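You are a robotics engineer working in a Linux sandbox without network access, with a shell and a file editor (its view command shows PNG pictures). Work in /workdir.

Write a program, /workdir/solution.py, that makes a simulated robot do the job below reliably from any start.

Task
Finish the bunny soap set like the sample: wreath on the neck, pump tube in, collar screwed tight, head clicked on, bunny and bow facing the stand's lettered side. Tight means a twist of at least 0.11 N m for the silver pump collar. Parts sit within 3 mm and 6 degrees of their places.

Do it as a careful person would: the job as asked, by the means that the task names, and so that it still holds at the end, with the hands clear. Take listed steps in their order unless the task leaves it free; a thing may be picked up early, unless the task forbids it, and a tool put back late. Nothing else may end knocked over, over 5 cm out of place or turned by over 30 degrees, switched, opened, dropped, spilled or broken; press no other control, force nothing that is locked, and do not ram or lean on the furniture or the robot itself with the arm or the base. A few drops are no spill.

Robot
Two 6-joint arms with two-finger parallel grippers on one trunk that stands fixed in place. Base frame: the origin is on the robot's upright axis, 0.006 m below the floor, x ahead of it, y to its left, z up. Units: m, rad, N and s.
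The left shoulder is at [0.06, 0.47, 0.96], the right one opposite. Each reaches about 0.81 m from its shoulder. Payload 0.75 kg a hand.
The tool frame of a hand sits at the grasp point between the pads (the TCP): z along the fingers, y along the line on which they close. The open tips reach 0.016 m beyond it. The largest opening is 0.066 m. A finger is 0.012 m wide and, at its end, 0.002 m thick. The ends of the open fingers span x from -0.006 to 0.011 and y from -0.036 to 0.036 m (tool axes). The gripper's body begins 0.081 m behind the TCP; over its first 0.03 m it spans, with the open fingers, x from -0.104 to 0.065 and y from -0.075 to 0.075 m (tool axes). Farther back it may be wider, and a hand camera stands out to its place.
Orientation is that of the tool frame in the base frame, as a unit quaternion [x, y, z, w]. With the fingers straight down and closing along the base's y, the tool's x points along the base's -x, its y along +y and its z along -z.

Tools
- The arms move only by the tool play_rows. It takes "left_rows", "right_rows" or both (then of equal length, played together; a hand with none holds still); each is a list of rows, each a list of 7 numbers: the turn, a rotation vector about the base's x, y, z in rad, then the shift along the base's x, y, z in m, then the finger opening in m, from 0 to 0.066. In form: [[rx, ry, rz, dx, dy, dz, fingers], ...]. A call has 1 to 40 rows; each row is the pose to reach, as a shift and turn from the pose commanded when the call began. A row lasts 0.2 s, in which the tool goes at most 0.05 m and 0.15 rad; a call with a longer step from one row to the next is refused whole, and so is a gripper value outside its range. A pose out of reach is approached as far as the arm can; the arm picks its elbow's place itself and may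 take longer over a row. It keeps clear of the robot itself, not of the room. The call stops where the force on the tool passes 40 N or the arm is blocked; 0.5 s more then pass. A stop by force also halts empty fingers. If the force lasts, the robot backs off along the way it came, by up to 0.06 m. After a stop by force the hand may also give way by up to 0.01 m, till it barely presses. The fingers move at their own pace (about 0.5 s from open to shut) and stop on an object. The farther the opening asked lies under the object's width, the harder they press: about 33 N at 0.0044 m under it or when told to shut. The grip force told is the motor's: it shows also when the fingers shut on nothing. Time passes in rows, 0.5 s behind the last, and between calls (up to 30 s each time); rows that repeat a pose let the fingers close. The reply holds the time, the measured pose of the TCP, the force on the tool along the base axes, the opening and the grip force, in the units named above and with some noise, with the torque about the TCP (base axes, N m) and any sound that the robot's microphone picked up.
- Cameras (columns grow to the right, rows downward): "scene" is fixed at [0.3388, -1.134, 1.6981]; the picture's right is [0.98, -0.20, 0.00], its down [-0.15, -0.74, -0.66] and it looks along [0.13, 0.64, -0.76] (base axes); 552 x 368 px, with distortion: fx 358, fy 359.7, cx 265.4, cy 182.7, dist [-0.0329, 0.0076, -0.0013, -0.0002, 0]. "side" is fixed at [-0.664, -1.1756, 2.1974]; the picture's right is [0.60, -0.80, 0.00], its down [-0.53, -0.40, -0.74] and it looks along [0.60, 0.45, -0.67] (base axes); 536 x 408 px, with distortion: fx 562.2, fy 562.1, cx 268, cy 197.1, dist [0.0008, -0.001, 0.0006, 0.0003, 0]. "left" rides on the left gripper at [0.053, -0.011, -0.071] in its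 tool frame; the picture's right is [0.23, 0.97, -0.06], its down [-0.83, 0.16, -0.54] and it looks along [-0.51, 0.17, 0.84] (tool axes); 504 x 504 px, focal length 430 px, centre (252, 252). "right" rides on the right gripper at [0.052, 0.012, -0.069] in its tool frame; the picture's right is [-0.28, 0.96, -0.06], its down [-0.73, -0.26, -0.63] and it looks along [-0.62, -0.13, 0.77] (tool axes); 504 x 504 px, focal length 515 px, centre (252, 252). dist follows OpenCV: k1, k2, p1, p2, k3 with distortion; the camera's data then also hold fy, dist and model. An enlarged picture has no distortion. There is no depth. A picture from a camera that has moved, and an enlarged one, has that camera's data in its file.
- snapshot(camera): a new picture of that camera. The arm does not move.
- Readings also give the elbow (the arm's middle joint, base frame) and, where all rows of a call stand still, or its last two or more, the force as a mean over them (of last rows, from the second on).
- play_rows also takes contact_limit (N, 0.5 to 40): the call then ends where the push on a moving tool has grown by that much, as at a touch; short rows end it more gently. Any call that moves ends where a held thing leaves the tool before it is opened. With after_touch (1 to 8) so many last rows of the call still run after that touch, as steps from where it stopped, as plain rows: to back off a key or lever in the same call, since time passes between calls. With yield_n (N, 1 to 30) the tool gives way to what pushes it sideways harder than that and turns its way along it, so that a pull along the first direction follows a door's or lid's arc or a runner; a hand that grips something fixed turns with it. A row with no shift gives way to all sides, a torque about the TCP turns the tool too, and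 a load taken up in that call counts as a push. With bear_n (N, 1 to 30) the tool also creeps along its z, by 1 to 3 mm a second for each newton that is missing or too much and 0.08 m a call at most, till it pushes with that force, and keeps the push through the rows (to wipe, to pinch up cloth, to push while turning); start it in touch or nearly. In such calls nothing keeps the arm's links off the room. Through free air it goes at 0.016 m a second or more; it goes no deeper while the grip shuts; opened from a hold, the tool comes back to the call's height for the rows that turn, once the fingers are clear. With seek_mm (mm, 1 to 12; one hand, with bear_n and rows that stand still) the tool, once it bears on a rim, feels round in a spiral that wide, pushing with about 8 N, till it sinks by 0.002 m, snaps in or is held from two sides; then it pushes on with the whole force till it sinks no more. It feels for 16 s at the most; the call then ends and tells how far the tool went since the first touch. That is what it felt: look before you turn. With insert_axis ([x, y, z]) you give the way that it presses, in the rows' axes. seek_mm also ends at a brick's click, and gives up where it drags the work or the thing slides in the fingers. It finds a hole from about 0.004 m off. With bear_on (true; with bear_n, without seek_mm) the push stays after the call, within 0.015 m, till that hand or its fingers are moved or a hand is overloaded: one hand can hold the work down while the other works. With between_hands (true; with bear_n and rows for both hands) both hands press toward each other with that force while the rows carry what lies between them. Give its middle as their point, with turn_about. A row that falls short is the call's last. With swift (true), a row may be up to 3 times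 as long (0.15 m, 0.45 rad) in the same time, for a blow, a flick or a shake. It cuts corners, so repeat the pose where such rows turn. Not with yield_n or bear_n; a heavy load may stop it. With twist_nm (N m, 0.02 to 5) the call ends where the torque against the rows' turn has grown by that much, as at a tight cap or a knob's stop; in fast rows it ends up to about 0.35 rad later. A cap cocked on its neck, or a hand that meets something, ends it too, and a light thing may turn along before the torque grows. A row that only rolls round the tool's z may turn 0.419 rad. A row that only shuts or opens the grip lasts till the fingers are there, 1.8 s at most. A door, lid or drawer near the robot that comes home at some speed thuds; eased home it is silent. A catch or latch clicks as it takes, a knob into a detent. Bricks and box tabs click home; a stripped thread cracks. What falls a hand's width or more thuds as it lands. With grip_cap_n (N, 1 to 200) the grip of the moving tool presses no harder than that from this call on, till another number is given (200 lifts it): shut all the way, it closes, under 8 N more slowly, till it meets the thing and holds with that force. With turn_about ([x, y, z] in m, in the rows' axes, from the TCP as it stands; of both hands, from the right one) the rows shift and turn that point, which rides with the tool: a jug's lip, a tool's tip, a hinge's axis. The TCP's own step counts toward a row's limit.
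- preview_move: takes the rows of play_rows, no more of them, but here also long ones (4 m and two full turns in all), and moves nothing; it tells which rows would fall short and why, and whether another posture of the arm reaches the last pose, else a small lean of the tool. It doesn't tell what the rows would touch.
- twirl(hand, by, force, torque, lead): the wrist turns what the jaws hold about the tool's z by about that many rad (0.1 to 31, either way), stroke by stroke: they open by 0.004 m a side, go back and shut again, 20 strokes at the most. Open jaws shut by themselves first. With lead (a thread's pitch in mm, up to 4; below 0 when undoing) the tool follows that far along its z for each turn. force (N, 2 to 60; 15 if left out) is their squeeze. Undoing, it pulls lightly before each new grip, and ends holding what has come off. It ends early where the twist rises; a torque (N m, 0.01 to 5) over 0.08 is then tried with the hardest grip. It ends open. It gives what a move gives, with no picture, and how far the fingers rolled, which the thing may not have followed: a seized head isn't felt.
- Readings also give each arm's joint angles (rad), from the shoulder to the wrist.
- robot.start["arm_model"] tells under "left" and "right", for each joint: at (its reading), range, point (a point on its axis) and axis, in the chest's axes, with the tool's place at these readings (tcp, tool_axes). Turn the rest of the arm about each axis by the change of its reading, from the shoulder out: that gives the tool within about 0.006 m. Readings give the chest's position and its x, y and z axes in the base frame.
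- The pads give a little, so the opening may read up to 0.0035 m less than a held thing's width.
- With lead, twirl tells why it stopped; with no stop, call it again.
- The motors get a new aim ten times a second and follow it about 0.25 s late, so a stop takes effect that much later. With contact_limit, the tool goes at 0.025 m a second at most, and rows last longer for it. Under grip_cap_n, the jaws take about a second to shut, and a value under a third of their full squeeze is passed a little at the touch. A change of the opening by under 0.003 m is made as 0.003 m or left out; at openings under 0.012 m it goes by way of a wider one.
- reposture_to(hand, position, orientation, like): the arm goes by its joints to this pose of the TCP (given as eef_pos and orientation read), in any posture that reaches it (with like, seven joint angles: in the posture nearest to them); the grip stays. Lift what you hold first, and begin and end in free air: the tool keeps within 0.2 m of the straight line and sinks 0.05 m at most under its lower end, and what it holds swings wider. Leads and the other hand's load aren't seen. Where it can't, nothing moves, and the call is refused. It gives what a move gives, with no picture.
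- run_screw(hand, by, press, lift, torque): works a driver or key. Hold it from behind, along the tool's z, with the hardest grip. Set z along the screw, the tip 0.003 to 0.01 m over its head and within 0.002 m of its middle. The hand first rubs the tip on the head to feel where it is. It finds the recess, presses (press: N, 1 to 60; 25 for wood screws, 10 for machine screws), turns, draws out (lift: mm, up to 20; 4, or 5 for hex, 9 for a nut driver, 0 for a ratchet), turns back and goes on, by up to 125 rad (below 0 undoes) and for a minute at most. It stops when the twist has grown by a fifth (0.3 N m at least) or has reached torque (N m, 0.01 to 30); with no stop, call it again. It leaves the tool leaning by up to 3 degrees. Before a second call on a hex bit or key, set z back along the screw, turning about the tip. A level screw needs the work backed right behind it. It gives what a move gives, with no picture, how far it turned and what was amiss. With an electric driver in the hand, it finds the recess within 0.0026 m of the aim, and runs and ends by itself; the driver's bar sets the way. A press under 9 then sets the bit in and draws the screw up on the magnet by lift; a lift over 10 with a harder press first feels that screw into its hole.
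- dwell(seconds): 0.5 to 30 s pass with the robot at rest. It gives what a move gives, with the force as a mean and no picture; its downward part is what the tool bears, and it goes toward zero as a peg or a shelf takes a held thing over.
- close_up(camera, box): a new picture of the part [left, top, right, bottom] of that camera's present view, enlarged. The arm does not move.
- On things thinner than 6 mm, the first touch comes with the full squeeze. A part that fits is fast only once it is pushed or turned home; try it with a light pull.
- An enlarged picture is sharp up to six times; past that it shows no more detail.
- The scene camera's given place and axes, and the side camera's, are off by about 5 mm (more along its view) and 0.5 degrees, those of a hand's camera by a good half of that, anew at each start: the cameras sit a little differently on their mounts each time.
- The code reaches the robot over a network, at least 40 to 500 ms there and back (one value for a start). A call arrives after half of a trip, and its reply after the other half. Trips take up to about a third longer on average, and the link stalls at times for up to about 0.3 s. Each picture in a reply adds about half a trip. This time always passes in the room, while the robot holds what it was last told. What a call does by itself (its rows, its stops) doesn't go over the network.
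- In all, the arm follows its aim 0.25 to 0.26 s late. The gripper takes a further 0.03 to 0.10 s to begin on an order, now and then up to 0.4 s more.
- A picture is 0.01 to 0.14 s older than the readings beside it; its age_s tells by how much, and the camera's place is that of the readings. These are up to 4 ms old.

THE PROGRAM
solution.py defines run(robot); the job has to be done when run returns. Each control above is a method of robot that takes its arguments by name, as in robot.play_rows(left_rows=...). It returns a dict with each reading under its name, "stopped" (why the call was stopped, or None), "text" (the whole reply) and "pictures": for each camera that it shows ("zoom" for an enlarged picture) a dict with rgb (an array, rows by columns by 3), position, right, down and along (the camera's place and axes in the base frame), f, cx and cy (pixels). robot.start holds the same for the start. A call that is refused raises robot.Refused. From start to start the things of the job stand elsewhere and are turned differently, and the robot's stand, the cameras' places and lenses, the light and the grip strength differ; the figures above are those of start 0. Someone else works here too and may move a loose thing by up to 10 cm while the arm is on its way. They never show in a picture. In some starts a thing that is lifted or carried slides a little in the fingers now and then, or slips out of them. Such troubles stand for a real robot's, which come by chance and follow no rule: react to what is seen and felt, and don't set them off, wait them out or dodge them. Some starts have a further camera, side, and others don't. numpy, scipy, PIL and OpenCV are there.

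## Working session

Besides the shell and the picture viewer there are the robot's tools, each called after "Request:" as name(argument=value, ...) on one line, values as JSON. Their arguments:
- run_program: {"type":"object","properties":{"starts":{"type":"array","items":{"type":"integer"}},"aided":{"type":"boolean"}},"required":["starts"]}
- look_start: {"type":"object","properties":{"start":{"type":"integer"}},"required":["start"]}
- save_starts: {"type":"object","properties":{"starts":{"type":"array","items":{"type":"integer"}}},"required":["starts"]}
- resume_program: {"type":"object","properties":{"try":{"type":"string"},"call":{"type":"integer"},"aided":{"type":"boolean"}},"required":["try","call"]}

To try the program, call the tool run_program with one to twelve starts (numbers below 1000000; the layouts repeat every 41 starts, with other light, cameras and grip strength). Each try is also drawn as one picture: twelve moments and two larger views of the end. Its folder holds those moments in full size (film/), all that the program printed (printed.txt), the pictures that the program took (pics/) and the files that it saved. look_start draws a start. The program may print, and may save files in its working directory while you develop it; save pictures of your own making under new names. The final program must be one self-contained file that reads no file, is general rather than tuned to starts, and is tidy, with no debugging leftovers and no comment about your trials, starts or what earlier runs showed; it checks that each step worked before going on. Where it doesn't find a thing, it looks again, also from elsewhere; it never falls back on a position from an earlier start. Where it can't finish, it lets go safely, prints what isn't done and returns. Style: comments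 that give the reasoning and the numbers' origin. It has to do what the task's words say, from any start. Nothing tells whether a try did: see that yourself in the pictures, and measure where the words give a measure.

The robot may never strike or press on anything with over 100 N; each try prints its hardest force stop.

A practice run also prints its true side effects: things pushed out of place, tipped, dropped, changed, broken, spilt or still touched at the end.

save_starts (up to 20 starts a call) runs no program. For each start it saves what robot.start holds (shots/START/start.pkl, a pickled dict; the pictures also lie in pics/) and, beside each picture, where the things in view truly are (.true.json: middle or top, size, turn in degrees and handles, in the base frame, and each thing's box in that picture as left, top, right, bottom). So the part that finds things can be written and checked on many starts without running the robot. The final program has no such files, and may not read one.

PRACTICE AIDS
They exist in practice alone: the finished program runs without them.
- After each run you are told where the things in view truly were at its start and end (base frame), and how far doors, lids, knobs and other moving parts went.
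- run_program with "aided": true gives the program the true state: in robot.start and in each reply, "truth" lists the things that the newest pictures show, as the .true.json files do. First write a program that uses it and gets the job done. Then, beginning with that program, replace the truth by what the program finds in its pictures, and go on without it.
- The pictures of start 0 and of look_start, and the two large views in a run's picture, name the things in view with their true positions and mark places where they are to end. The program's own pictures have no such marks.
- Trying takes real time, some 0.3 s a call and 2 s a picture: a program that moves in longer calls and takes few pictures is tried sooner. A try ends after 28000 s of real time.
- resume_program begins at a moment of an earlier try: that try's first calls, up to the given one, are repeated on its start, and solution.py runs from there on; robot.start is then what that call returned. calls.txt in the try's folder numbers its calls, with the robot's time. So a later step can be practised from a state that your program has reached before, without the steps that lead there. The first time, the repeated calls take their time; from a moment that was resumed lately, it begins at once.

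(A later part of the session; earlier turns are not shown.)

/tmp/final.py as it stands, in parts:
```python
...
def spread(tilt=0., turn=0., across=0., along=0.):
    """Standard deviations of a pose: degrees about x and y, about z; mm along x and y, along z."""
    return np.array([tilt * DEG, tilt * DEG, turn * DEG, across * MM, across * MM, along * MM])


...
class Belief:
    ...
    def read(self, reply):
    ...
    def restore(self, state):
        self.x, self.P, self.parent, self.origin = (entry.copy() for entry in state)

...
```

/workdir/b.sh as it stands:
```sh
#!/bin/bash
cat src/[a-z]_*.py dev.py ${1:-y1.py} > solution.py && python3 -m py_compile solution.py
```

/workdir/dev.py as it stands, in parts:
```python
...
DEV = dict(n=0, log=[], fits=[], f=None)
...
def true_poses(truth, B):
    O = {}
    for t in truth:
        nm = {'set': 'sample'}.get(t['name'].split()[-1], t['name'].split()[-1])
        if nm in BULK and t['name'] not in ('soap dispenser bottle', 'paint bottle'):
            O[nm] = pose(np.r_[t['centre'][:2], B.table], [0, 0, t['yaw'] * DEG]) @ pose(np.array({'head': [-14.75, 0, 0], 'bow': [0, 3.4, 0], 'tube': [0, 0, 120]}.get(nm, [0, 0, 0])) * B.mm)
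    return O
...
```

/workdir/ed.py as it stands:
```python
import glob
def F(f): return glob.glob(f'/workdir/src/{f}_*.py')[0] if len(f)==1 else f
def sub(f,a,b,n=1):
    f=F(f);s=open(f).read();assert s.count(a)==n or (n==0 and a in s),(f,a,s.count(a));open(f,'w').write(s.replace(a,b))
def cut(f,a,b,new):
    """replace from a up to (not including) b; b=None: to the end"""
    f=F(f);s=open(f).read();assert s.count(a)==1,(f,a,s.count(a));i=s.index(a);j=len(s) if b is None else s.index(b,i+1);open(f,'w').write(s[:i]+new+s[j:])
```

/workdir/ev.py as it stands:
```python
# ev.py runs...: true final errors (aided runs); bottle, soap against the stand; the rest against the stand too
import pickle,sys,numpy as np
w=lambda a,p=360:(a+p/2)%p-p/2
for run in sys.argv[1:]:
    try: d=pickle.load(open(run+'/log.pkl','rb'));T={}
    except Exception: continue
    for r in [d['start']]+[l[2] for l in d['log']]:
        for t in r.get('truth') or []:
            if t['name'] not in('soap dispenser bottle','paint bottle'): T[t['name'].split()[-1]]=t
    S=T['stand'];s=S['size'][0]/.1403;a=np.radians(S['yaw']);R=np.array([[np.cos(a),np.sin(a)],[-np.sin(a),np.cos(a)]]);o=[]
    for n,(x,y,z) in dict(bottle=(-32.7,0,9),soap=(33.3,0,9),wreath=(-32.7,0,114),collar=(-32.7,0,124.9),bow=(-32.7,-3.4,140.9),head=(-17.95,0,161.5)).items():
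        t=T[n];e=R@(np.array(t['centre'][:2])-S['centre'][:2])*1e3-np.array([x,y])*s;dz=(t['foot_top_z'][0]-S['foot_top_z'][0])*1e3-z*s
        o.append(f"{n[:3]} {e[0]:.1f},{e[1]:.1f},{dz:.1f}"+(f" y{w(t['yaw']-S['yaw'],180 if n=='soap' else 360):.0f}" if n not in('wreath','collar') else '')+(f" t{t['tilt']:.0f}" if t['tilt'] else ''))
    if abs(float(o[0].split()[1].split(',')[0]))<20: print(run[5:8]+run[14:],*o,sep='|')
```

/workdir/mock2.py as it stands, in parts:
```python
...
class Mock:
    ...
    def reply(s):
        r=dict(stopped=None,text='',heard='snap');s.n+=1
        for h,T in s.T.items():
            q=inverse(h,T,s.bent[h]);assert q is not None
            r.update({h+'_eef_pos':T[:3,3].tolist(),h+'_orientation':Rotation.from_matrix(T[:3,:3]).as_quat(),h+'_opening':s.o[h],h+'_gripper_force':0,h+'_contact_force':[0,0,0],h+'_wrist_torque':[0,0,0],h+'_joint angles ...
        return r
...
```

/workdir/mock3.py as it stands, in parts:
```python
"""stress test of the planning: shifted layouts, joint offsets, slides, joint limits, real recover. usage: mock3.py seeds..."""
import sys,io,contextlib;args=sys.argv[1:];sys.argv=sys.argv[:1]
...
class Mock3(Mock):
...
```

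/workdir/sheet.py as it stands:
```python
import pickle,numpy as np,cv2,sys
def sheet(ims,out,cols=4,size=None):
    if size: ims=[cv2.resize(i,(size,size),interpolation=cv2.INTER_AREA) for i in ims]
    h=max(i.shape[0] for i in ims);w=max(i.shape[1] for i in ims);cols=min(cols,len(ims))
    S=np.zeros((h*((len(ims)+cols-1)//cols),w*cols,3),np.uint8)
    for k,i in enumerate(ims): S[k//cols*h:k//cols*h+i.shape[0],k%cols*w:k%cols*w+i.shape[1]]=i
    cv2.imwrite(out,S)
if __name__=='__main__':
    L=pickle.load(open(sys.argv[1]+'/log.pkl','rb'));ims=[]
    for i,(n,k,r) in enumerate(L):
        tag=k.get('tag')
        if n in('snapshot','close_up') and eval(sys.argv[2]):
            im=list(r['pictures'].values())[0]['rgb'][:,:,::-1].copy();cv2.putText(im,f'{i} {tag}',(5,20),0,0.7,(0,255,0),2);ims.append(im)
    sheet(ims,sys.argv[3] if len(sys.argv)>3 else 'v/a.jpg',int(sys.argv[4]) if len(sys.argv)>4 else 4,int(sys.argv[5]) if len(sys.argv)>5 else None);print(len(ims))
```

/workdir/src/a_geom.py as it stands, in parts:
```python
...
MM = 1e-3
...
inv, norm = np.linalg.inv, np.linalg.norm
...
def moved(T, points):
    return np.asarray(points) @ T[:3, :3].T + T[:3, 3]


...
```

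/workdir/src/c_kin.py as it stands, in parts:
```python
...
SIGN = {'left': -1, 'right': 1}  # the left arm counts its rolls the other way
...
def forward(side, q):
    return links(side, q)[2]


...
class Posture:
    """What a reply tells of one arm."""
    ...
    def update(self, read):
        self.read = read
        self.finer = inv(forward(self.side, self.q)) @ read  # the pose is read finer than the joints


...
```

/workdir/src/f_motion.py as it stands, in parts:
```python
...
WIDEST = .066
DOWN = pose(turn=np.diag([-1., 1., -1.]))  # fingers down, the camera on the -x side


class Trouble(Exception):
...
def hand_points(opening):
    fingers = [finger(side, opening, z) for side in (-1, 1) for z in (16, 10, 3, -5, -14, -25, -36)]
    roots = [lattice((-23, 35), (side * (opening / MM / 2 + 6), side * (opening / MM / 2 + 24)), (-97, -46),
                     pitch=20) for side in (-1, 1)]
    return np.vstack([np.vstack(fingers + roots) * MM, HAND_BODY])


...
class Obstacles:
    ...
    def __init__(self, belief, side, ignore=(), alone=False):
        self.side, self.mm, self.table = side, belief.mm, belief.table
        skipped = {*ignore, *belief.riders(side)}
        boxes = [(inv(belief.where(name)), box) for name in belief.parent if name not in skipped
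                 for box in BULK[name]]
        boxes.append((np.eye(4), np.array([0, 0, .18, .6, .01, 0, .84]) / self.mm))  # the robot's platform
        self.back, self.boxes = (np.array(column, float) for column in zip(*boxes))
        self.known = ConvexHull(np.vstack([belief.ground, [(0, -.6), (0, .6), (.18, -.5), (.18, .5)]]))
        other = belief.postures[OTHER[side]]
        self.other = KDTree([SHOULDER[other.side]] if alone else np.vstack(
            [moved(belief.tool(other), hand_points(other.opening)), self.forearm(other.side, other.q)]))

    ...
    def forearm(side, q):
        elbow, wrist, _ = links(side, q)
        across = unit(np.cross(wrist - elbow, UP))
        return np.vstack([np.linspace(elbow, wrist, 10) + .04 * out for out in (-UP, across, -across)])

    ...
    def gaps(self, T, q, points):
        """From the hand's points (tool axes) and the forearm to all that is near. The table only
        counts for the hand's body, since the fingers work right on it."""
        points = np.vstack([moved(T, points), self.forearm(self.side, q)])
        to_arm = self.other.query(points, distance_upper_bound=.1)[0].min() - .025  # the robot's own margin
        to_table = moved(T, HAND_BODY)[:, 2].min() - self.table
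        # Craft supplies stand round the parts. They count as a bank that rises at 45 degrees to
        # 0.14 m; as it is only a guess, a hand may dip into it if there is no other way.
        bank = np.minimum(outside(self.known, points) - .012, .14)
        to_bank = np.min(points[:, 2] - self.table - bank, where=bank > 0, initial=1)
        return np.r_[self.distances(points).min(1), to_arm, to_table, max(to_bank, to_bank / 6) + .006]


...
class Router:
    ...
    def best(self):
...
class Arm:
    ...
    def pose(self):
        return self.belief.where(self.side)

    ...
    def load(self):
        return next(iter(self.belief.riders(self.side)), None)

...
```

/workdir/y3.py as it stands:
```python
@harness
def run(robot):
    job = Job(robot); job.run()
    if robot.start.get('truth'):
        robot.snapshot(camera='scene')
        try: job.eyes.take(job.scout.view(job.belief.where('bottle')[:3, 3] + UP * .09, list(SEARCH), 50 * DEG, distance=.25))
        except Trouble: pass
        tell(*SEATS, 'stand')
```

```bash
cd /workdir; python3 ev.py runs/044_* 2>&1 | cut -c1-200; grep -n "left the tool" runs/044_start62/dev.txt | head; n=$(grep -n "left the tool" runs/044_start62/dev.txt | head -1 | cut -d: -f1); sed -n "$((n-42)),$((n+4))p" runs/044_start62/dev.txt | cut -c1-220
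```

```text
044108|bot 0.4,-1.2,0.1 y0|soa -1.4,0.3,0.1 y0|wre 0.8,-0.3,-1.1|col 0.4,-1.2,-0.9|bow 0.2,-1.0,-0.6 y0|hea 0.2,-0.5,-0.9 y0 t1
04461|bot -1.2,0.2,0.7 y-1|soa 0.6,-0.2,0.7 y-1|wre -1.2,0.2,-0.8|col -1.2,0.2,-0.1|bow -1.3,0.7,-0.6 y-3|hea -0.5,-0.3,0.1 y-1 t1
04463|bot -0.7,0.0,-0.3 y0|soa -0.9,-1.0,-0.3 y2|wre -0.7,0.0,-0.6|col -0.7,0.0,-0.7|bow -0.7,0.2,-0.6 y0|hea -0.4,-1.0,-0.6 y-2
04464|bot -0.2,0.2,0.3 y2|soa -1.7,0.4,0.3 y0|wre 0.8,0.5,-0.7|col -0.2,0.2,-1.2|bow 0.8,0.7,-0.6 y1|hea 1.2,1.1,-1.4 y2
04465|bot -0.2,0.2,0.8 y-1|soa 1.8,-0.6,0.8 y0|wre -1.2,-0.1,-0.2|col -0.2,0.2,-0.3|bow -0.3,0.5,0.4 y-2|hea -0.4,-0.5,0.4 y-3
04466|bot 0.9,-0.5,-0.4 y0|soa -0.4,-0.4,-0.4 y-1|wre 1.0,-1.5,-1.6|col 0.9,-0.5,-1.0|bow 0.3,-1.0,-1.6 y-1|hea 0.7,-0.9,-1.1 y-1 t1
04467|bot -0.1,0.1,0.1 y-1|soa -1.7,-0.7,0.1 y-1|wre 0.2,1.0,-1.1|col -0.1,0.1,-0.9|bow -0.3,0.3,-0.6 y0|hea 0.2,-0.5,-0.9 y0 t2
1069:516 ! l [387.  175.5 957.2] F 1 -1 0 T 0.03 o 0.0 25  {'stopped': 'stopped in row 1 (left hand): the held thing left the tool; the commanded pose is now the measured one', 'heard': 'thud'}
1070:516 > recover (stopped in row 1 (left hand): the held thing left the tool; the commanded pose is now the measured one)
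501 . l [391.  172.6 964. ] F 6 -5 -1 T 0.0 o 27.4 0  
502 fit wreath 0.44 chi 1 0.7d 0.4mm
502 fit collar 0.61 chi 13 0.5d 1.4mm
502 fit bow 0.64 chi 3 0.3d 0.5mm
502 fit head 0.74 chi 1 0.4d 0.3mm
502 fit wreath 0.43 chi 0 0.2d 2.3mm
502 fit collar 0.64 chi 8 0.7d 1.3mm
502 fit bow 0.68 chi 5 0.4d 0.9mm
502 fit head 0.74 chi 6 0.5d 1.4mm
503 . l [393.1 173.3 953.4] F 1 0 2 T -0.1 o 27.4 0  
504 . l [393.2 173.6 945.4] F 1 0 3 T -0.07 o 27.4 0  
505 fit wreath 0.40 chi 0 0.2d 0.2mm
505 fit collar 0.61 chi 1 0.2d 0.3mm
505 fit bow 0.63 chi 0 0.1d 0.1mm
505 fit head 0.69 chi 0 0.0d 0.2mm
505 fit wreath 0.41 chi 0 0.4d 1.4mm
505 fit collar 0.62 chi 1 0.5d 0.4mm
505 fit bow 0.62 chi 2 0.3d 0.6mm
505 fit head 0.69 chi 3 0.0d 0.9mm
506 . l [393.2 173.7 943.4] F 0 1 2 T -0.08 o 27.4 0  
507 . l [393.2 173.7 943.4] F -2 1 1 T -0.04 o 27.4 0  
508 . l [393.5 172.8 943.6] F -2 1 0 T -0.1 o 27.4 0  
508 trim 1.2 3 0.4 q3 1.83
509 . l [395.1 172.4 939. ] F 1 0 2 T -0.09 o 27.4 0  
509 step 1.3 2.4
510 . l [394.  173.4 931.6] F 1 0 2 T 0.0 o 27.4 0  
510 step 0.9 -0.3
511 . l [395.1 173.6 928.1] F 1 0 2 T -0.07 o 27.4 0  
511 step 1.4 0.6
511 < sink ([394.7 174.9 922.9]) = 0.0005587
512 . l [394.6 173.  927.2] F 0 0 3 T -0.02 o 21.3 7 {'grip_cap_n': 6} 
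513 . l [394.8 172.8 927.2] F 2 -1 5 T -0.06 o 20.5 31 {'grip_cap_n': 200} 
514 . l [392.2 172.6 952.3] F 0 1 -4 T 0.08 o 21.7 0  
515 fit head 0.14 chi 3 3.6d 1.2mm
515 fit bow 0.19 chi 15 4.6d 4.9mm
515 fit collar 0.13 chi 17 4.5d 6.7mm
515 fit wreath 0.15 chi 8 6.3d 4.6mm
515 fit head 0.30 chi 20 17.7d 12.7mm
515 fit bow 0.36 chi 21 15.6d 16.6mm
515 fit collar 0.34 chi 27 6.9d 3.9mm
515 fit wreath 0.05 chi 3 2.2d 1.7mm
515 > place (left bottle stand 0)
516 ! l [387.  175.5 957.2] F 1 -1 0 T 0.03 o 0.0 25  {'stopped': 'stopped in row 1 (left hand): the held thing left the tool; the commanded pose is now the measured one', 'heard': 'thud'}
516 > recover (stopped in row 1 (left hand): the held thing left the tool; the commanded pose is now the measured one)
517 . l [386.9 176.2 956.8] F -2 1 -1 T 0.05 o 9.9 0  
518 . r [ 325.6 -361.8 1055.5] F 0 1 -4 T -0.03 o 41.0 0  
519 . l [ 387.6  173.1 1060.3] F 0 -1 -4 T 0.05 o 9.9 0  
```

```bash
cd /workdir && n=$(grep -n "fell short" runs/044_start108/dev.txt | head -1 | cut -d: -f1); sed -n "$((n-8)),$((n+3))p" runs/044_start108/dev.txt | cut -c1-420; grep -n "fell short" runs/044_start108/dev.txt runs/044_start67/dev.txt | cut -c1-200; cat dev.py | head -90
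```

```text
98 trim 1.2 6 0.8 q3 2.35
99 . l [219.6 230.2 789.8] F -3 2 2 T -0.13 o 66.0 0  
99 step 2.9 0.0
100 . l [222.4 228.1 783.5] F -3 3 3 T -0.12 o 66.0 0  
100 step 1.3 0.6
101 . l [223.9 225.7 778.4] F 0 0 2 T -0.02 o 66.0 0  
101 step 3.9 1.8
102 ! l [224.  225.7 778.4] F 2 -1 2 T -0.07 o 66.0 0  {'left hand out of reach, approached as far as the arm can': "row 1 (row 1: the arm would meet the robot's body; short by 0.004 m and 0.0 rad)"}
102 > recover (the left arm fell short)
103 . l [ 223.   225.8 1046.1] F 0 0 -3 T 0.03 o 66.0 0  
104 . l [ 323.9  365.3 1051.6] F 5 -3 3 T -0.01 o 66.0 0  
105 . l [ 324.   367.6 1045.3] F 1 0 4 T 0.03 o 66.0 0  
runs/044_start108/dev.txt:137:102 > recover (the left arm fell short)
runs/044_start108/dev.txt:150:110 > recover (the left arm fell short)
runs/044_start108/dev.txt:164:119 > recover (the left arm fell short)
runs/044_start67/dev.txt:126:93 > recover (the left arm fell short)


# ---- development harness ----
import pickle, time, traceback, os
np.set_printoptions(precision=1, suppress=True, linewidth=200)
DEV = dict(n=0, log=[], fits=[], f=None)
def say(*a):
    if DEV['f'] is None: DEV['f'] = open('dev.txt', 'w')
    print(DEV['n'], *a, file=DEV['f'], flush=True)
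class Spy:
    def __init__(s, r): s.r = r; s.start = r.start; s.Refused = r.Refused
    def __getattr__(s, name):
        def f(**k):
            r = getattr(s.r, name)(**k); DEV['n'] += 1
            DEV['log'].append((name, k, {a: b for a, b in r.items() if a != 'pictures' or DEV['n'] < 45}))
            if 'truth' in r and r['truth']: DEV['truth'] = r['truth']
            if 'left_eef_pos' in r:
                h = DEV['h'] = k.get('hand') or ('left' if 'left_rows' in k else 'right' if 'right_rows' in k else DEV.get('h', 'left'))
                extra = {a: b for a, b in r.items() if not a.startswith(('left_', 'right_', 'chest')) and 'allow a turn' not in a and not a.startswith(('stopped in', 'head pan')) and a not in ('text', 'pictures', 'time', 'truth') and b is not None}
                say('!' if extra or name != 'play_rows' else '.', h[0], np.array(r[h + '_eef_pos']) * 1e3, 'F', *np.round(r[h + '_contact_force']).astype(int), 'T', r[h + '_wrist_torque'][2], 'o', round(r[h + '_opening'] * 1e3, 1), round(r[h + '_gripper_force']), {a: b for a, b in k.items() if 'rows' not in a} or '', extra or '')
            return r
        return f
_match = Sighting.match
def _m(s, p, C):
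    r = _match(s, p, C); name = next((n for n in SHAPES if SHAPES[n] is s.shape), 'other')
    if not DEV.get('quiet'):
        if r: say('fit', name, f'{r[0]:.2f} chi {r.change @ inv(C) @ r.change:.0f} {norm(r.change[:3]) / DEG:.1f}d {norm(r.change[3:6]) * 1e3:.1f}mm')
        o = s.outline(200, r.change) if r else s.outline(200)
        if not hasattr(p, 'jpg'): p.jpg = cv2.imencode('.jpg', np.uint8(np.clip(p.rgb[:, :, ::-1], 0, 255)), [1, 80])[1]
        DEV['fits'].append((DEV['n'], name, r and r[0], p.jpg, s.project(p, o)[0], s.project(p, o, r.change)[0] if r else None))
    return r
Sighting.match = _m
def true_poses(truth, B):
    O = {}
    for t in truth:
        nm = {'set': 'sample'}.get(t['name'].split()[-1], t['name'].split()[-1])
        if nm in BULK and t['name'] not in ('soap dispenser bottle', 'paint bottle'):
            O[nm] = pose(np.r_[t['centre'][:2], B.table], [0, 0, t['yaw'] * DEG]) @ pose(np.array({'head': [-14.75, 0, 0], 'bow': [0, 3.4, 0], 'tube': [0, 0, 120]}.get(nm, [0, 0, 0])) * B.mm)
    return O
def tell(*names):
    for t in DEV.get('truth', []):
        if t['name'].split()[-1] in names and t['name'] not in ('soap dispenser bottle', 'paint bottle'): say('   TRUE', *[v for k, v in t.items() if k != 'size'])
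def checkpoint(job, tag):
    say('CHECKPOINT', tag)
    plain = lambda o: {k: v for k, v in vars(o).items() if k not in ('robot', 'belief', 'postures', 'eyes', 'arms', 'scout', 'planner', 'held', 'failed')}
    pickle.dump(dict(n=DEV['n'], B=plain(job.belief), arms={s: plain(a) for s, a in job.arms.items()}, start=job.robot.start, job=plain(job), planner=plain(job.planner), scout=plain(job.scout)), open(f'cp_{tag}.pkl', 'wb'))
def restore(robot, path, cls):
    d = pickle.load(open(path, 'rb')); now = robot.start; robot.start = d['start']; job = cls(robot); DEV['n'] = d['n']
    vars(job.belief).update(d['B']); vars(job).update(d['job']); vars(job.planner).update(d['planner']); vars(job.scout).update(d['scout'])
    if 'left_eef_pos' not in now: now = robot.dwell(seconds=.5)
    job.belief.postures = {s: Posture(now, s) for s in SIGN}
    for s, a in job.arms.items(): vars(a).update(d['arms'][s])
    return job
def brief(a):
    if isinstance(a, Arm): return a.side
    if isinstance(a, Move): return f'{a.side}/h{a.heading * 15}/p{PITCHES[a.pitch] / DEG:.0f}/t{a.turn * 15}/c{a.cost:.1f}'
    if isinstance(a, Target): return a.onto or str(a.at()[:2, 3] * 1e3)
    if isinstance(a, (float, np.floating)): return f'{a:.4g}'
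    if isinstance(a, (tuple, list)): return '(' + ' '.join(map(brief, a)) + ')'
    if isinstance(a, np.ndarray): return str((a[:3, 3] if a.ndim == 2 else a) * 1e3)
    return '' if callable(a) else str(a)
def trace(cls, *names, before=True):
    for n in names:
        def w(s, *a, _f=getattr(cls, n), _n=n, **k):
            if before: say('>', _n, brief(a))
            r = _f(s, *a, **k)
            if not before: say('<', _n, brief(a), '=', brief(r))
            return r
        setattr(cls, n, w)
trace(Job, 'grasp', 'inspect', 'place', 'release', 'hold_bottle', 'stroke', 'recover'); trace(Job, 'error', before=False); trace(Planner, 'choose', 'bench', before=False)
trace(Arm, 'sink', before=False)
_trim, _glide, _sink = Arm.trim, Arm.glide, Arm.sink
def lat(s, goal): return norm(apart(s.pose @ pose(DEV['pt']), goal @ pose(DEV['pt']))[3:5]) * 1e3
def _t(s, goal, point=TIPS, *a):
    DEV['pt'] = point; n = DEV['n']; e = lat(s, goal); r = _trim(s, goal, point, *a); say(f'trim {e:.1f} {DEV["n"] - n} {lat(s, goal):.1f} q3 {s.q[2]:.2f}'); return r
def _g(s, goal, *a, **k):
    r = _glide(s, goal, *a, **k)
    if k.get('step') == .003: say(f'step {lat(s, goal):.1f} {(s.pose[2, 3] - goal[2, 3]) * 1e3:.1f}')
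    return r
Arm.trim, Arm.glide = _t, _g
_seek = Scout.seek
def _s(s, name, *a):
    DEV['quiet'] = True; r = _seek(s, name, *a); DEV['quiet'] = False; say('seek', name, r, brief(s.belief.where(name)), round(yaw_of(s.belief.where(name)) / DEG)); return r
Scout.seek = _s
trace(Eyes, 'bunny', before=False); trace(Scout, 'view', before=False)
def short(t):
    nm = {'set': 'sample'}.get(t['name'].split()[-1], t['name'].split()[-1])
    return nm if nm in BULK and t['name'] not in ('soap dispenser bottle', 'paint bottle') else None
_attempt = Job.attempt
def _a(s, title, step):
```

View /workdir/runs/044_start62/film.png

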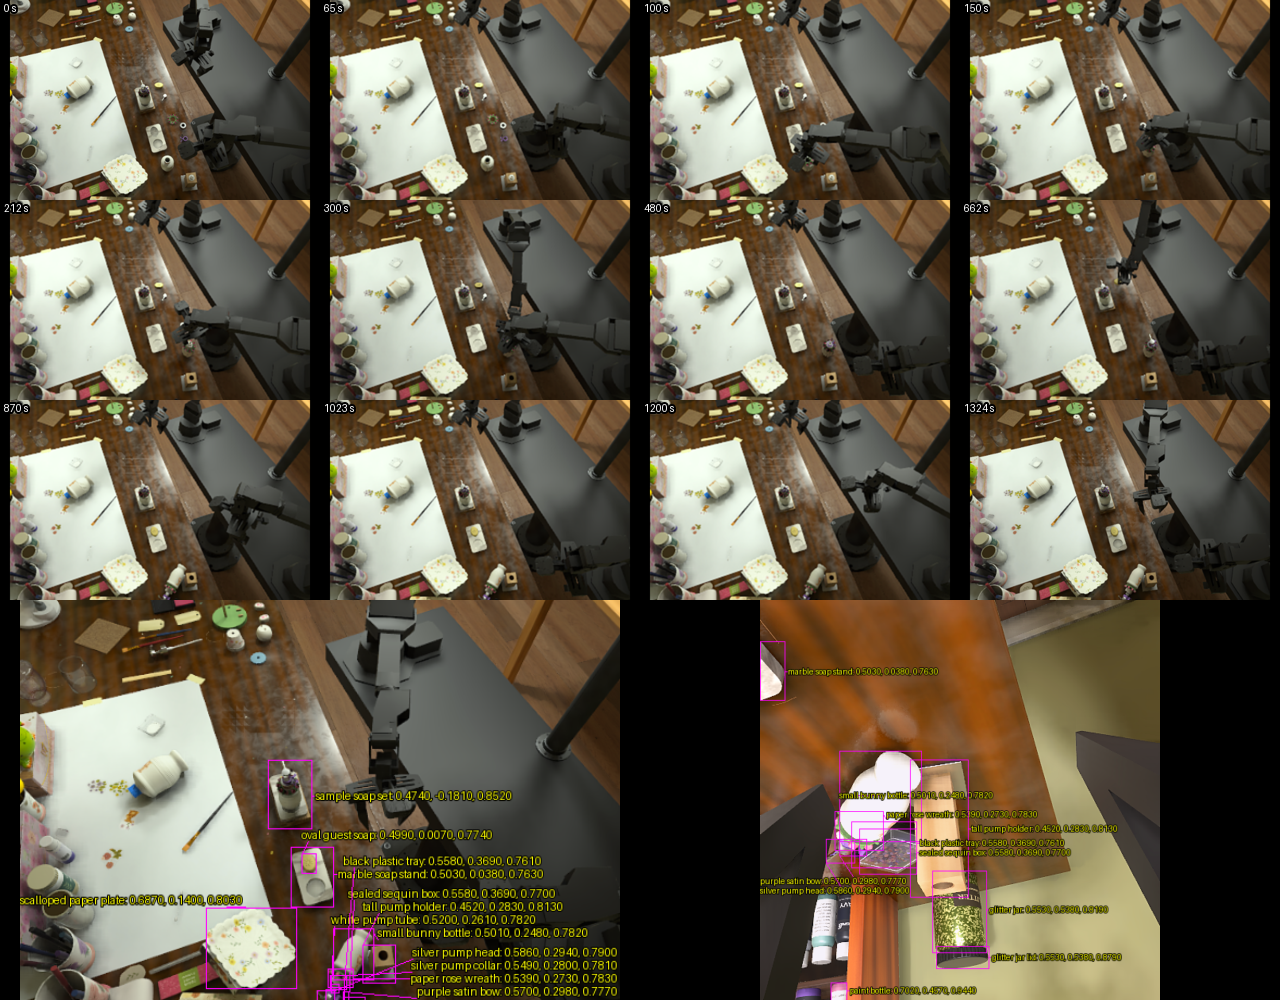

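```bash
cd /workdir && cat fits.py | head -30; cat tr.py | head -20; python3 tr.py runs/044_start62 500 525 bottle head 2>&1 | cut -c1-200 | tail -8; sed -n '510,519p' runs/044_start62/calls.txt | cut -c1-200; cat sl3.py
```

```text
import pickle,sys,cv2,numpy as np
from sheet import sheet
ims=[]
for n,name,sc,jpg,a,b in pickle.load(open(sys.argv[1]+'/fits.pkl','rb')):
    sc=sc or 0
    if eval(sys.argv[2]):
        im=cv2.imdecode(jpg,1);k=504/len(im);im=cv2.resize(im,(504,504))
        for P,c in((a,(255,128,0)),(b,(0,0,255))):
            for q in (P if P is not None else []): cv2.circle(im,tuple(np.clip(q*16*k,-1e5,1e5).astype(int)),20,c,-1,cv2.LINE_AA,4)
        cv2.putText(im,f'{n} {name} {sc:.2f}',(5,495),0,.9,(0,255,0),2);ims.append(im)
print(len(ims));sheet(ims[-24:],'v/a.jpg',int(sys.argv[3]) if len(sys.argv)>3 else 5,int(sys.argv[4]) if len(sys.argv)>4 else 300)
# tr.py run from to names...: true poses whenever they change
import pickle,sys,numpy as np
d=pickle.load(open(sys.argv[1]+'/log.pkl','rb'));T={}
for k,r in enumerate([d['start']]+[l[2] for l in d['log']]):
    for t in r.get('truth') or []:
        n=t['name'].split()[-1]
        if t['name'] in('soap dispenser bottle','paint bottle') or n not in sys.argv[4:]: continue
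        v=np.r_[np.array(t['centre'][:2])*1e3,t['foot_top_z'][0]*1e3,t['yaw'],t['tilt']]
        if n not in T or abs(v-T[n]).max()>1.5:
            T[n]=v
            if int(sys.argv[2])<=k<=int(sys.argv[3]): print(k,n,*v.round().astype(int),end='; ')
print()
514 bottle 400 174 752 -98 11; 514 head 411 173 902 -98 11; 515 bottle 403 176 751 -98 14; 515 head 418 179 900 -98 14; 516 bottle 501 248 742 -55 91; 516 head 586 294 765 -56 91; 
510 723.6 s play_rows
511 724.6 s play_rows
512 726.6 s play_rows
513 727.8 s play_rows
514 729.2 s play_rows
515 729.3 s snapshot
516 733.4 s play_rows
517 734.8 s play_rows
518 735.5 s play_rows
519 737.7 s play_rows
# innovations of the load's fit at the first look after the travel
import glob,re
for f in sorted(glob.glob('runs/0[34][0-9]*/dev.txt')):
    run=f.split('/')[1];part=None;out=[];n=None;fits=[]
    for l in open(f):
        m=re.match(r'(\d+) > place \(\w+ (\w+) (\S+)',l)
        if m: part=m[2];n=None;fits=[];name='head' if part=='bottle' and clicked else part
        if 'CHECKPOINT wreath' in l: clicked=False
        if 'CHECKPOINT soap' in l: clicked=True
        m=part and re.match(r'(\d+) fit (\w+) (\S+) chi (\d+) (\S+)d (\S+)mm',l)
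        if m and m[2]==name and n in(None,m[1]): n=m[1];fits.append(tuple(map(float,m.groups()[2:])))
        elif fits and l.split()[0]!=n:
            b=max(fits)
            if b[2]>3 or b[3]>1.5: out.append(f'{n}{part}:{fits[0][0]}>{b[0]},{b[2]}d,{b[3]}mm')
            part=None;fits=[]
    print(run[:3],run[9:],*out,end=' | ' if not out else '\n')
```

```bash
cd /workdir && export OMP_NUM_THREADS=1 && grep -h "< choose (wreath" runs/044_start108/dev.txt runs/044_start67/dev.txt | cut -c1-120; cat > t34.py <<'E'
import pickle,glob,sys
exec(''.join(open(f).read() for f in sorted(glob.glob('src/[a-f]_*.py'))))
np.set_printoptions(precision=0,suppress=True,linewidth=200)
def gap(T,o):
    P=moved(T,hand_points(o));d=np.hypot(np.maximum(P[:,0]-.18,0),np.maximum(P[:,2]-.84,0));k=d.argmin();return round(d[k]*1e3),hand_points(o)[k]*1e3,P[k]*1e3
for run in sys.argv[1:]:
    d=pickle.load(open(run+'/log.pkl','rb'));best=None
    for k,(name,a,r) in enumerate(d['log'],1):
        for h in SIGN:
            if h+'_rows' in a:
                p=Posture(r,h);g=gap(p.read,p.opening)
                if 'out of reach' in r['text']: print(run[-6:],k,h[0],'SHORT',*g,[v for kk,v in r.items() if 'out of reach' in kk][0][-75:])
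                elif g[0]<32 and (best is None or g[0]<best[1][0]): best=k,g
                elif g[0]>40 and best: print(run[-6:],best[0],'ok',*best[1]);best=None
E
python3 t34.py runs/044_start108 runs/044_start67 runs/042_start26; grep -l "robot's body" runs/0[34]*/dev.txt
```

```text
83 < choose (wreath bottle) = (left/h195/p24/t15/c6.4 bottle)
83 < choose (wreath bottle None) = (left/h195/p24/t15/c6.4 bottle)
105 < choose (wreath bottle) = (left/h210/p36/t0/c7.2 bottle)
105 < choose (wreath bottle None) = (left/h210/p36/t0/c7.2 bottle)
113 < choose (wreath bottle) = (left/h30/p-36/t0/c7.1 bottle)
113 < choose (wreath bottle None) = (left/h30/p-36/t0/c7.1 bottle)
122 < choose (wreath bottle) = (left/h180/p48/t30/c7.2 bottle)
122 < choose (wreath bottle None) = (left/h180/p48/t30/c7.2 bottle)
80 < choose (wreath bottle) = (left/h195/p24/t15/c6.4 bottle)
80 < choose (wreath bottle None) = (left/h195/p24/t15/c6.4 bottle)
97 < choose (wreath bottle) = (left/h180/p48/t15/c7.3 bottle)
97 < choose (wreath bottle None) = (left/h180/p48/t15/c7.3 bottle)
art108 90 l SHORT 0 [-20. -56. -36.] [179. 267. 839.]  (row 2: the arm would meet the robot's body; short by 0.004 m and 0.0 rad)
art108 91 l SHORT 0 [-20. -56. -36.] [179. 267. 839.]  (row 1: the arm would meet the robot's body; short by 0.006 m and 0.0 rad)
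art108 102 l SHORT 2 [-23. -57. -46.] [182. 265. 829.]  (row 1: the arm would meet the robot's body; short by 0.004 m and 0.0 rad)
art108 93 ok 0 [-20. -56. -36.] [179. 267. 838.]
art108 108 l SHORT 0 [-12. -48. -14.] [179. 256. 829.] (row 11: the arm would meet the robot's body; short by 0.006 m and 0.0 rad)
art108 110 l SHORT 0 [-12. -48. -14.] [179. 256. 829.]  (row 1: the arm would meet the robot's body; short by 0.006 m and 0.0 rad)
art108 118 l SHORT 0 [ 14.  48. -14.] [180. 259. 820.]  (row 1: the arm would meet the robot's body; short by 0.005 m and 0.0 rad)
art108 119 l SHORT 0 [ 14.  48. -14.] [180. 259. 820.]  (row 1: the arm would meet the robot's body; short by 0.006 m and 0.0 rad)
art108 116 ok 0 [ 14.  48. -14.] [180. 259. 821.]
art108 127 ok 15 [ -1. -34.  16.] [195. 258. 782.]
art108 244 ok 13 [-23. -44. -46.] [193. 106. 828.]
art108 285 ok 21 [  32.   75. -108.] [201.  90. 840.]
art108 342 ok 27 [  32.   75. -108.] [207.  95. 835.]
art108 414 ok 0 [-20. -38. -36.] [180. -89. 838.]
art108 497 ok 26 [-23.  41. -46.] [206.  -8. 833.]
art108 513 ok 13 [-23. -45. -46.] [193.  84. 831.]
tart67 92 l SHORT 0 [-20. -56. -36.] [179. 266. 823.]  (row 2: the arm would meet the robot's body; short by 0.006 m and 0.0 rad)
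tart67 93 l SHORT 0 [-20. -56. -36.] [179. 266. 823.]  (row 2: the arm would meet the robot's body; short by 0.004 m and 0.0 rad)
tart67 82 ok 0 [-16. -53. -25.] [178. 270. 838.]
tart67 103 ok 15 [ -1. -34.  16.] [195. 258. 774.]
tart67 211 ok 13 [-23. -44. -46.] [193. 105. 836.]
tart67 249 ok 22 [  32.   75. -108.] [202.  93. 840.]
tart67 310 ok 25 [  32.   75. -108.] [205.  94. 839.]
tart67 380 ok 0 [-23. -39. -46.] [179. -90. 837.]
tart26 67 ok 12 [ -1. -34.  16.] [192. 261. 797.]
tart26 196 ok 13 [-23.  44. -63.] [193.  19. 837.]
tart26 242 ok 20 [  32.   75. -108.] [200.  78. 841.]
tart26 296 ok 28 [  32.   75. -108.] [208.  86. 834.]
tart26 300 ok 18 [  32.   75. -108.] [196.  19. 848.]
tart26 329 ok 24 [-110.  -24.  -96.] [165.  64. 864.]
tart26 368 ok 0 [-23.  38. -46.] [180. -61. 827.]
tart26 478 ok 30 [-110.  -24.  -96.] [129.  82. 870.]
runs/044_start108/dev.txt
runs/044_start67/dev.txt
```

```bash
cd /workdir && cat > y6.py <<'E'


def run(robot):
    import re
    p0 = np.array(robot.start['left_eef_pos'])
    for y in (-.05, .05, .15, .2, .24, .28, .33):
        out = []
        for x in (.08, .12, .15, .17, .19):
            rows = [[0, 0, 0, x - p0[0], y - p0[1], z - p0[2], 0.] for z in (1.0, .9, .74)]
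            t = robot.preview_move(left_rows=rows)['text']
            out.append((x, re.findall(r"row (\d): the arm would meet the robot's body; short by (\S+) m", t) or t[:60] * ('short by' in t)))
        print(y, *out)
    print(t)
E
cat src/[a-z]_*.py y6.py > solution.py
```

```text
(no output)
```

Request:
run_program(starts=[26], aided=true)

```text
start 26: the program ran to its end; ended at 4 s after 35 calls; force stops 0; side effects: none; picture: runs/045_start26/film.png
truly, at the start (base frame, m): marble soap stand middle [0.37, 0.16, 0.762], turned -68.0 degrees; small bunny bottle middle [0.271, 0.152, 0.816], turned -172.0 degrees; paper rose wreath middle [0.22, 0.227, 0.76], turned -92.0 degrees; white pump tube middle [0.233, 0.364, 0.834], turned -172.0 degrees; purple satin bow middle [0.284, 0.084, 0.761], turned -161.0 degrees; oval guest soap middle [0.268, -0.168, 0.764], turned 3.0 degrees; silver pump collar middle [0.225, 0.067, 0.762], turned -69.0 degrees; silver pump head middle [0.228, -0.076, 0.763], turned 77.0 degrees; paint bottle cap middle [0.464, 0.551, 0.988], turned -5.0 degrees; paint bottle middle [0.464, 0.551, 0.943], turned -5.0 degrees; paint bottle cap middle [0.518, 0.562, 0.988], turned 32.0 degrees; paint bottle middle [0.518, 0.562, 0.943], turned 32.0 degrees; sample soap set middle [0.333, -0.046, 0.853], turned -86.0 degrees; paint bottle cap middle [0.464, 0.551, 0.853], turned -14.0 degrees; paint bottle cap middle [0.502, 0.559, 0.853], turned 123.0 degrees; glitter jar lid middle [0.314, 0.619, 0.867], turned -95.0 degrees
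truly, at the end (base frame, m): marble soap stand middle [0.37, 0.16, 0.762], turned -68.0 degrees; small bunny bottle middle [0.271, 0.152, 0.816], turned -172.0 degrees; paper rose wreath middle [0.22, 0.227, 0.76], turned -92.0 degrees; white pump tube middle [0.233, 0.364, 0.834], turned -172.0 degrees; purple satin bow middle [0.284, 0.084, 0.761], turned -161.0 degrees; oval guest soap middle [0.268, -0.168, 0.764], turned 3.0 degrees; silver pump collar middle [0.225, 0.067, 0.762], turned -69.0 degrees; silver pump head middle [0.228, -0.076, 0.763], turned 77.0 degrees; paint bottle cap middle [0.464, 0.551, 0.988], turned -5.0 degrees; paint bottle middle [0.464, 0.551, 0.943], turned -5.0 degrees; paint bottle cap middle [0.518, 0.562, 0.988], turned 32.0 degrees; paint bottle middle [0.518, 0.562, 0.943], turned 32.0 degrees; sample soap set middle [0.333, -0.046, 0.853], turned -86.0 degrees; paint bottle cap middle [0.464, 0.551, 0.853], turned -14.0 degrees; paint bottle cap middle [0.502, 0.559, 0.853], turned 123.0 degrees; glitter jar lid middle [0.314, 0.619, 0.867], turned -95.0 degrees
-0.05 (0.08, 'left hand would fall short: row 1, 2, 3 (row 1: the arm woul') (0.12, 'left hand would fall short: row 1, 2, 3 (row 1: the arm woul') (0.15, 'left hand would fall short: row 1, 2, 3 (row 1: the arm woul') (0.17, 'left hand would fall short: row 1, 2, 3 (row 1: the arm woul') (0.19, 'left hand would fall short: row 1, 2, 3 (row 1: the arm woul')
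0.05 (0.08, [('3', '0.108')]) (0.12, [('3', '0.107')]) (0.15, 'left hand would fall short: row 1, 2, 3 (row 1: the arm woul') (0.17, 'left hand would fall short: row 1, 2, 3 (row 1: the arm woul') (0.19, 'left hand would fall short: row 1, 2, 3 (row 1: the arm woul')
0.15 (0.08, [('3', '0.108')]) (0.12, [('3', '0.108')]) (0.15, [('3', '0.108')]) (0.17, [('3', '0.108')]) (0.19, [('3', '0.081')])
0.2 (0.08, [('3', '0.108')]) (0.12, [('3', '0.108')]) (0.15, [('3', '0.109')]) (0.17, [('3', '0.109')]) (0.19, [('3', '0.082')])
0.24 (0.08, [('3', '0.108')]) (0.12, [('3', '0.109')]) (0.15, [('3', '0.109')]) (0.17, [('3', '0.109')]) (0.19, [('3', '0.083')])
0.28 (0.08, [('3', '0.108')]) (0.12, [('3', '0.109')]) (0.15, [('3', '0.11')]) (0.17, [('3', '0.11')]) (0.19, [('3', '0.083')])
0.33 (0.08, [('3', '0.147')]) (0.12, [('3', '0.125')]) (0.15, [('3', '0.11')]) (0.17, [('3', '0.109')]) (0.19, [('3', '0.081')])
left hand would fall short: row 3 (row 3: the arm would meet the robot's body; short by 0.081 m and 0.0 rad; no clear posture reaches the last pose from here; it does with the tool turned by [0.0, 0.524, 0.0] rad about the base axes)
```

```bash
cd /workdir && export OMP_NUM_THREADS=1 && cat > /tmp/e.py <<'E'
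from ed import *
sub('f','''        boxes.append((np.eye(4), np.array([0, 0, .18, .6, .01, 0, .84]) / self.mm))  # the robot's platform
''','''        boxes.append((np.eye(4), np.array([0, 0, PLATFORM[0], .6, .01, 0, PLATFORM[1]]) / self.mm))
''')
sub('f','''DOWN = pose(turn=np.diag([-1., 1., -1.]))  # fingers down, the camera on the -x side
''','''DOWN = pose(turn=np.diag([-1., 1., -1.]))  # fingers down, the camera on the -x side
PLATFORM = (.18, .84)  # x and z of the edge of the robot's platform, as preview_move tells it
''')
sub('f','''        points = np.vstack([moved(T, points), self.forearm(self.side, q)])
''','''        read = moved(forward(self.side, q), points)  # by which the robot keeps clear of itself
        to_body = norm(np.maximum(read[:, ::2] - PLATFORM, 0), axis=1).min() - 2 * MM
        points = np.vstack([moved(T, points), self.forearm(self.side, q)])
''')
sub('f','to_arm, to_table, max(','to_body, to_arm, to_table, max(')
E
PYTHONPATH=. python3 /tmp/e.py; ./b.sh y3.py; ls runs/044_start108; cat t29.py | head -20; sed -n 90,130p dev.py
```

```text
calls.txt
cp_all_parts_in_t.pkl
cp_bottle_on_the_.pkl
cp_bottle_within_.pkl
cp_bow_on.pkl
cp_collar_on.pkl
cp_collar_screwed.pkl
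cp_head_clicked.pkl
cp_head_on.pkl
cp_pump_tube_in.pkl
cp_soap_on_the_st.pkl
cp_wreath_on_the_.pkl
dev.txt
film
film.png
fits.pkl
log.pkl
pics
printed.txt
solution.py
# bottle-to-stand step from checkpoints with random bottle yaws, in the mock: height of the foot on the way
import sys,time;args=sys.argv[1:];sys.argv=sys.argv[:1]
exec(open('mock2.py').read())
def say(*a):
    if a[1:2]==("choose",): out.append(a[4].split()[0][1:].split("/")[2])
op=Arm.plan
def p(s,goal):
    t=time.process_time();legs=op(s,goal);t=time.process_time()-t
    if s.load:
        G=s.belief.between(s.side,s.load);Ts=[s.belief.base(s.side)@forward(s.side,q+s.belief[s.side+' joints'])@G for l in legs for q,_ in l]
        out.append('T%d/h%d/g%d/n%d/%.0fs'%(max(tilt_of(T)/DEG for T in Ts),max(T[2,3]-s.belief.table for T in Ts)/MM,min(g for l in legs for _,g in l)/MM,len(Ts),t))
    return legs
Arm.plan=p
cps=sorted(glob.glob('runs/03[0236]_*/cp_bottle_on*'))[int(args[0])::2]
for cp in cps:
  al=[]
  for k in range(3):
    out=[];d=pickle.load(open(cp,'rb'));m=Mock(0);m.start=d['start'];m.T={h:Posture(m.start,h).read for h in SIGN}
    job=restore(m,cp,Job);B=job.belief;m.T={h:forward(h,a.aim) for h,a in job.arms.items()};B.read(m.reply());job.rests={};job.find_front=lambda:None;B.put('bottle',None,lambda:B.where('bottle')@about_z(k*np.pi*2/3))
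    try: job.put_on('bottle')
def _a(s, title, step):
    checkpoint(s, title.replace(' ', '_').replace("'", '')[:14]); r = _attempt(s, title, step)
    say('DONE' if r else 'FAILED', title, *[(short(t), *t['centre'][:2], t['foot_top_z'][0], t['yaw'], t['tilt']) for t in DEV.get('truth', []) if short(t) and (short(t) in title or short(t) == 'bottle')])
    return r
Job.attempt = _a
def _pot(self, name, T, sigma):
    height = (T[2, 3] - self.table) / self.mm
    self.put(name, None, lambda: pose((*T[:2, 3], self.table + height * self.mm), T[:3, :3]), sigma)
Belief.put_on_table = _pot
def aided_survey(job):
    job.scout.seen = {s: {'stand', 'fingers'} for s in SIGN}
    job.scout.missing = set()
    B = job.belief
    for n, T in true_poses(job.robot.start['truth'], B).items():
        B.put_on_table(n, T, spread(2 * (n == 'tube'), 2, 1, 2 * (n == 'tube'))); B.ground = np.vstack([B.ground, moved(T, bulk_points(n) * B.mm)[:, :2]])
    for h in ('right', 'left'):
        arm = job.arms[h]; P = np.array([.4, -SIGN[h] * .1, .78]); job.arms[OTHER[h]].park()
        for dy, pitch in ((0, -.1), (-.7 * SIGN[h], .05)):
            eye = B.mount(h)[:3, 3]; arm.travel(pose(P) @ leaning(arm.heading(P) + dy, pitch) @ pose(-eye - unit(TIPS - eye) * .38)); p = job.eyes.take(h); job.eyes.measure_fingers(p)
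            for n in SHAPES: job.eyes.measure(p, n)
            for n in ('stand', 'bottle', 'tube'): job.eyes.look(h, n)
def harness(main):
    def run(robot):
        t = time.time(); c = time.process_time()
        try: main(Spy(robot))
        except BaseException: say(traceback.format_exc()); print(traceback.format_exc()[-900:])
        pickle.dump(dict(start=robot.start, log=DEV['log']), open('log.pkl', 'wb')); pickle.dump(DEV['fits'], open('fits.pkl', 'wb'))
        say('wall', time.time() - t, 'cpu', time.process_time() - c, 'MB', __import__('resource').getrusage(0).ru_maxrss // 1024)
    return run
```

```bash
cd /workdir && export OMP_NUM_THREADS=1 && cat > t35.py <<'E'
# whole job in the mock from a real run's checkpoint (its true offsets): t35.py cp...
import sys;A=sys.argv[1:];sys.argv=sys.argv[:1]
exec(open('mock3.py').read())
def load(cp):
    d=pickle.load(open(cp,'rb'));m=Mock3(0);m.start=d['start'];m.T={h:Posture(m.start,h).read for h in SIGN}
    job=restore(m,cp,Job);m.T={h:forward(h,a.aim) for h,a in job.arms.items()};job.belief.read(m.reply());DEV.update(slide=0,tr=[]);return job
def say(*a):
    if a[1:2]==('choose',) and a[2].endswith('None)'): out.append(a[2].split()[0][1:]+a[4].split()[0]+'>'+a[4].split()[1][:3])
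if A and A[0].endswith('pkl'):
  for cp in A:
    out=[];job=load(cp);B=job.belief
    if 'within' in cp:
        T=true_poses(job.robot.start['truth'],B)['wreath'];B.put_on_table('wreath',T,spread(0,2,1,0))
    job.run();print(*out)
E
python3 t35.py runs/044_start108/cp_bottle_within_.pkl runs/044_start67/cp_bottle_within_.pkl runs/042_start26/cp_bottle_within_.pkl
```

```text
The soap set is finished.
wreath(left/h300/p48/t255/c8.3>bot bottle(left/h345/p0/t180/c0.0>[32 tube(left/h285/p-24/t330/c5.7>bot collar(left/h180/p12/t300/c3.7>bot bow(left/h0/p36/t0/c13.9>bot head(right/h195/p0/t345/c2.5>[25 head(left/h195/p0/t0/c0.8>bot soap(right/h180/p0/t0/c0.1>[25 soap(left/h180/p0/t180/c4.0>sta bottle(left/h165/p0/t0/c0.0>sta
The soap set is finished.
wreath(left/h300/p48/t255/c7.8>bot bottle(left/h345/p0/t180/c0.0>[32 tube(left/h195/p24/t225/c5.6>bot collar(left/h180/p12/t240/c3.7>bot bow(left/h0/p36/t0/c13.9>bot head(right/h195/p0/t345/c1.5>[25 head(left/h195/p0/t0/c0.7>bot soap(right/h0/p0/t180/c0.1>[25 soap(left/h0/p0/t0/c4.0>sta bottle(left/h165/p0/t0/c0.0>sta
The soap set is finished.
wreath(left/h300/p36/t255/c6.0>bot bottle(left/h345/p0/t120/c0.0>[29 tube(left/h30/p-24/t180/c5.6>bot collar(left/h180/p12/t285/c3.7>bot bow(left/h180/p-36/t0/c14.5>bot head(right/h195/p0/t345/c4.8>[25 head(left/h195/p0/t0/c0.8>bot soap(right/h180/p0/t0/c0.1>[24 soap(left/h180/p0/t180/c4.0>sta bottle(left/h345/p0/t0/c0.0>sta
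```

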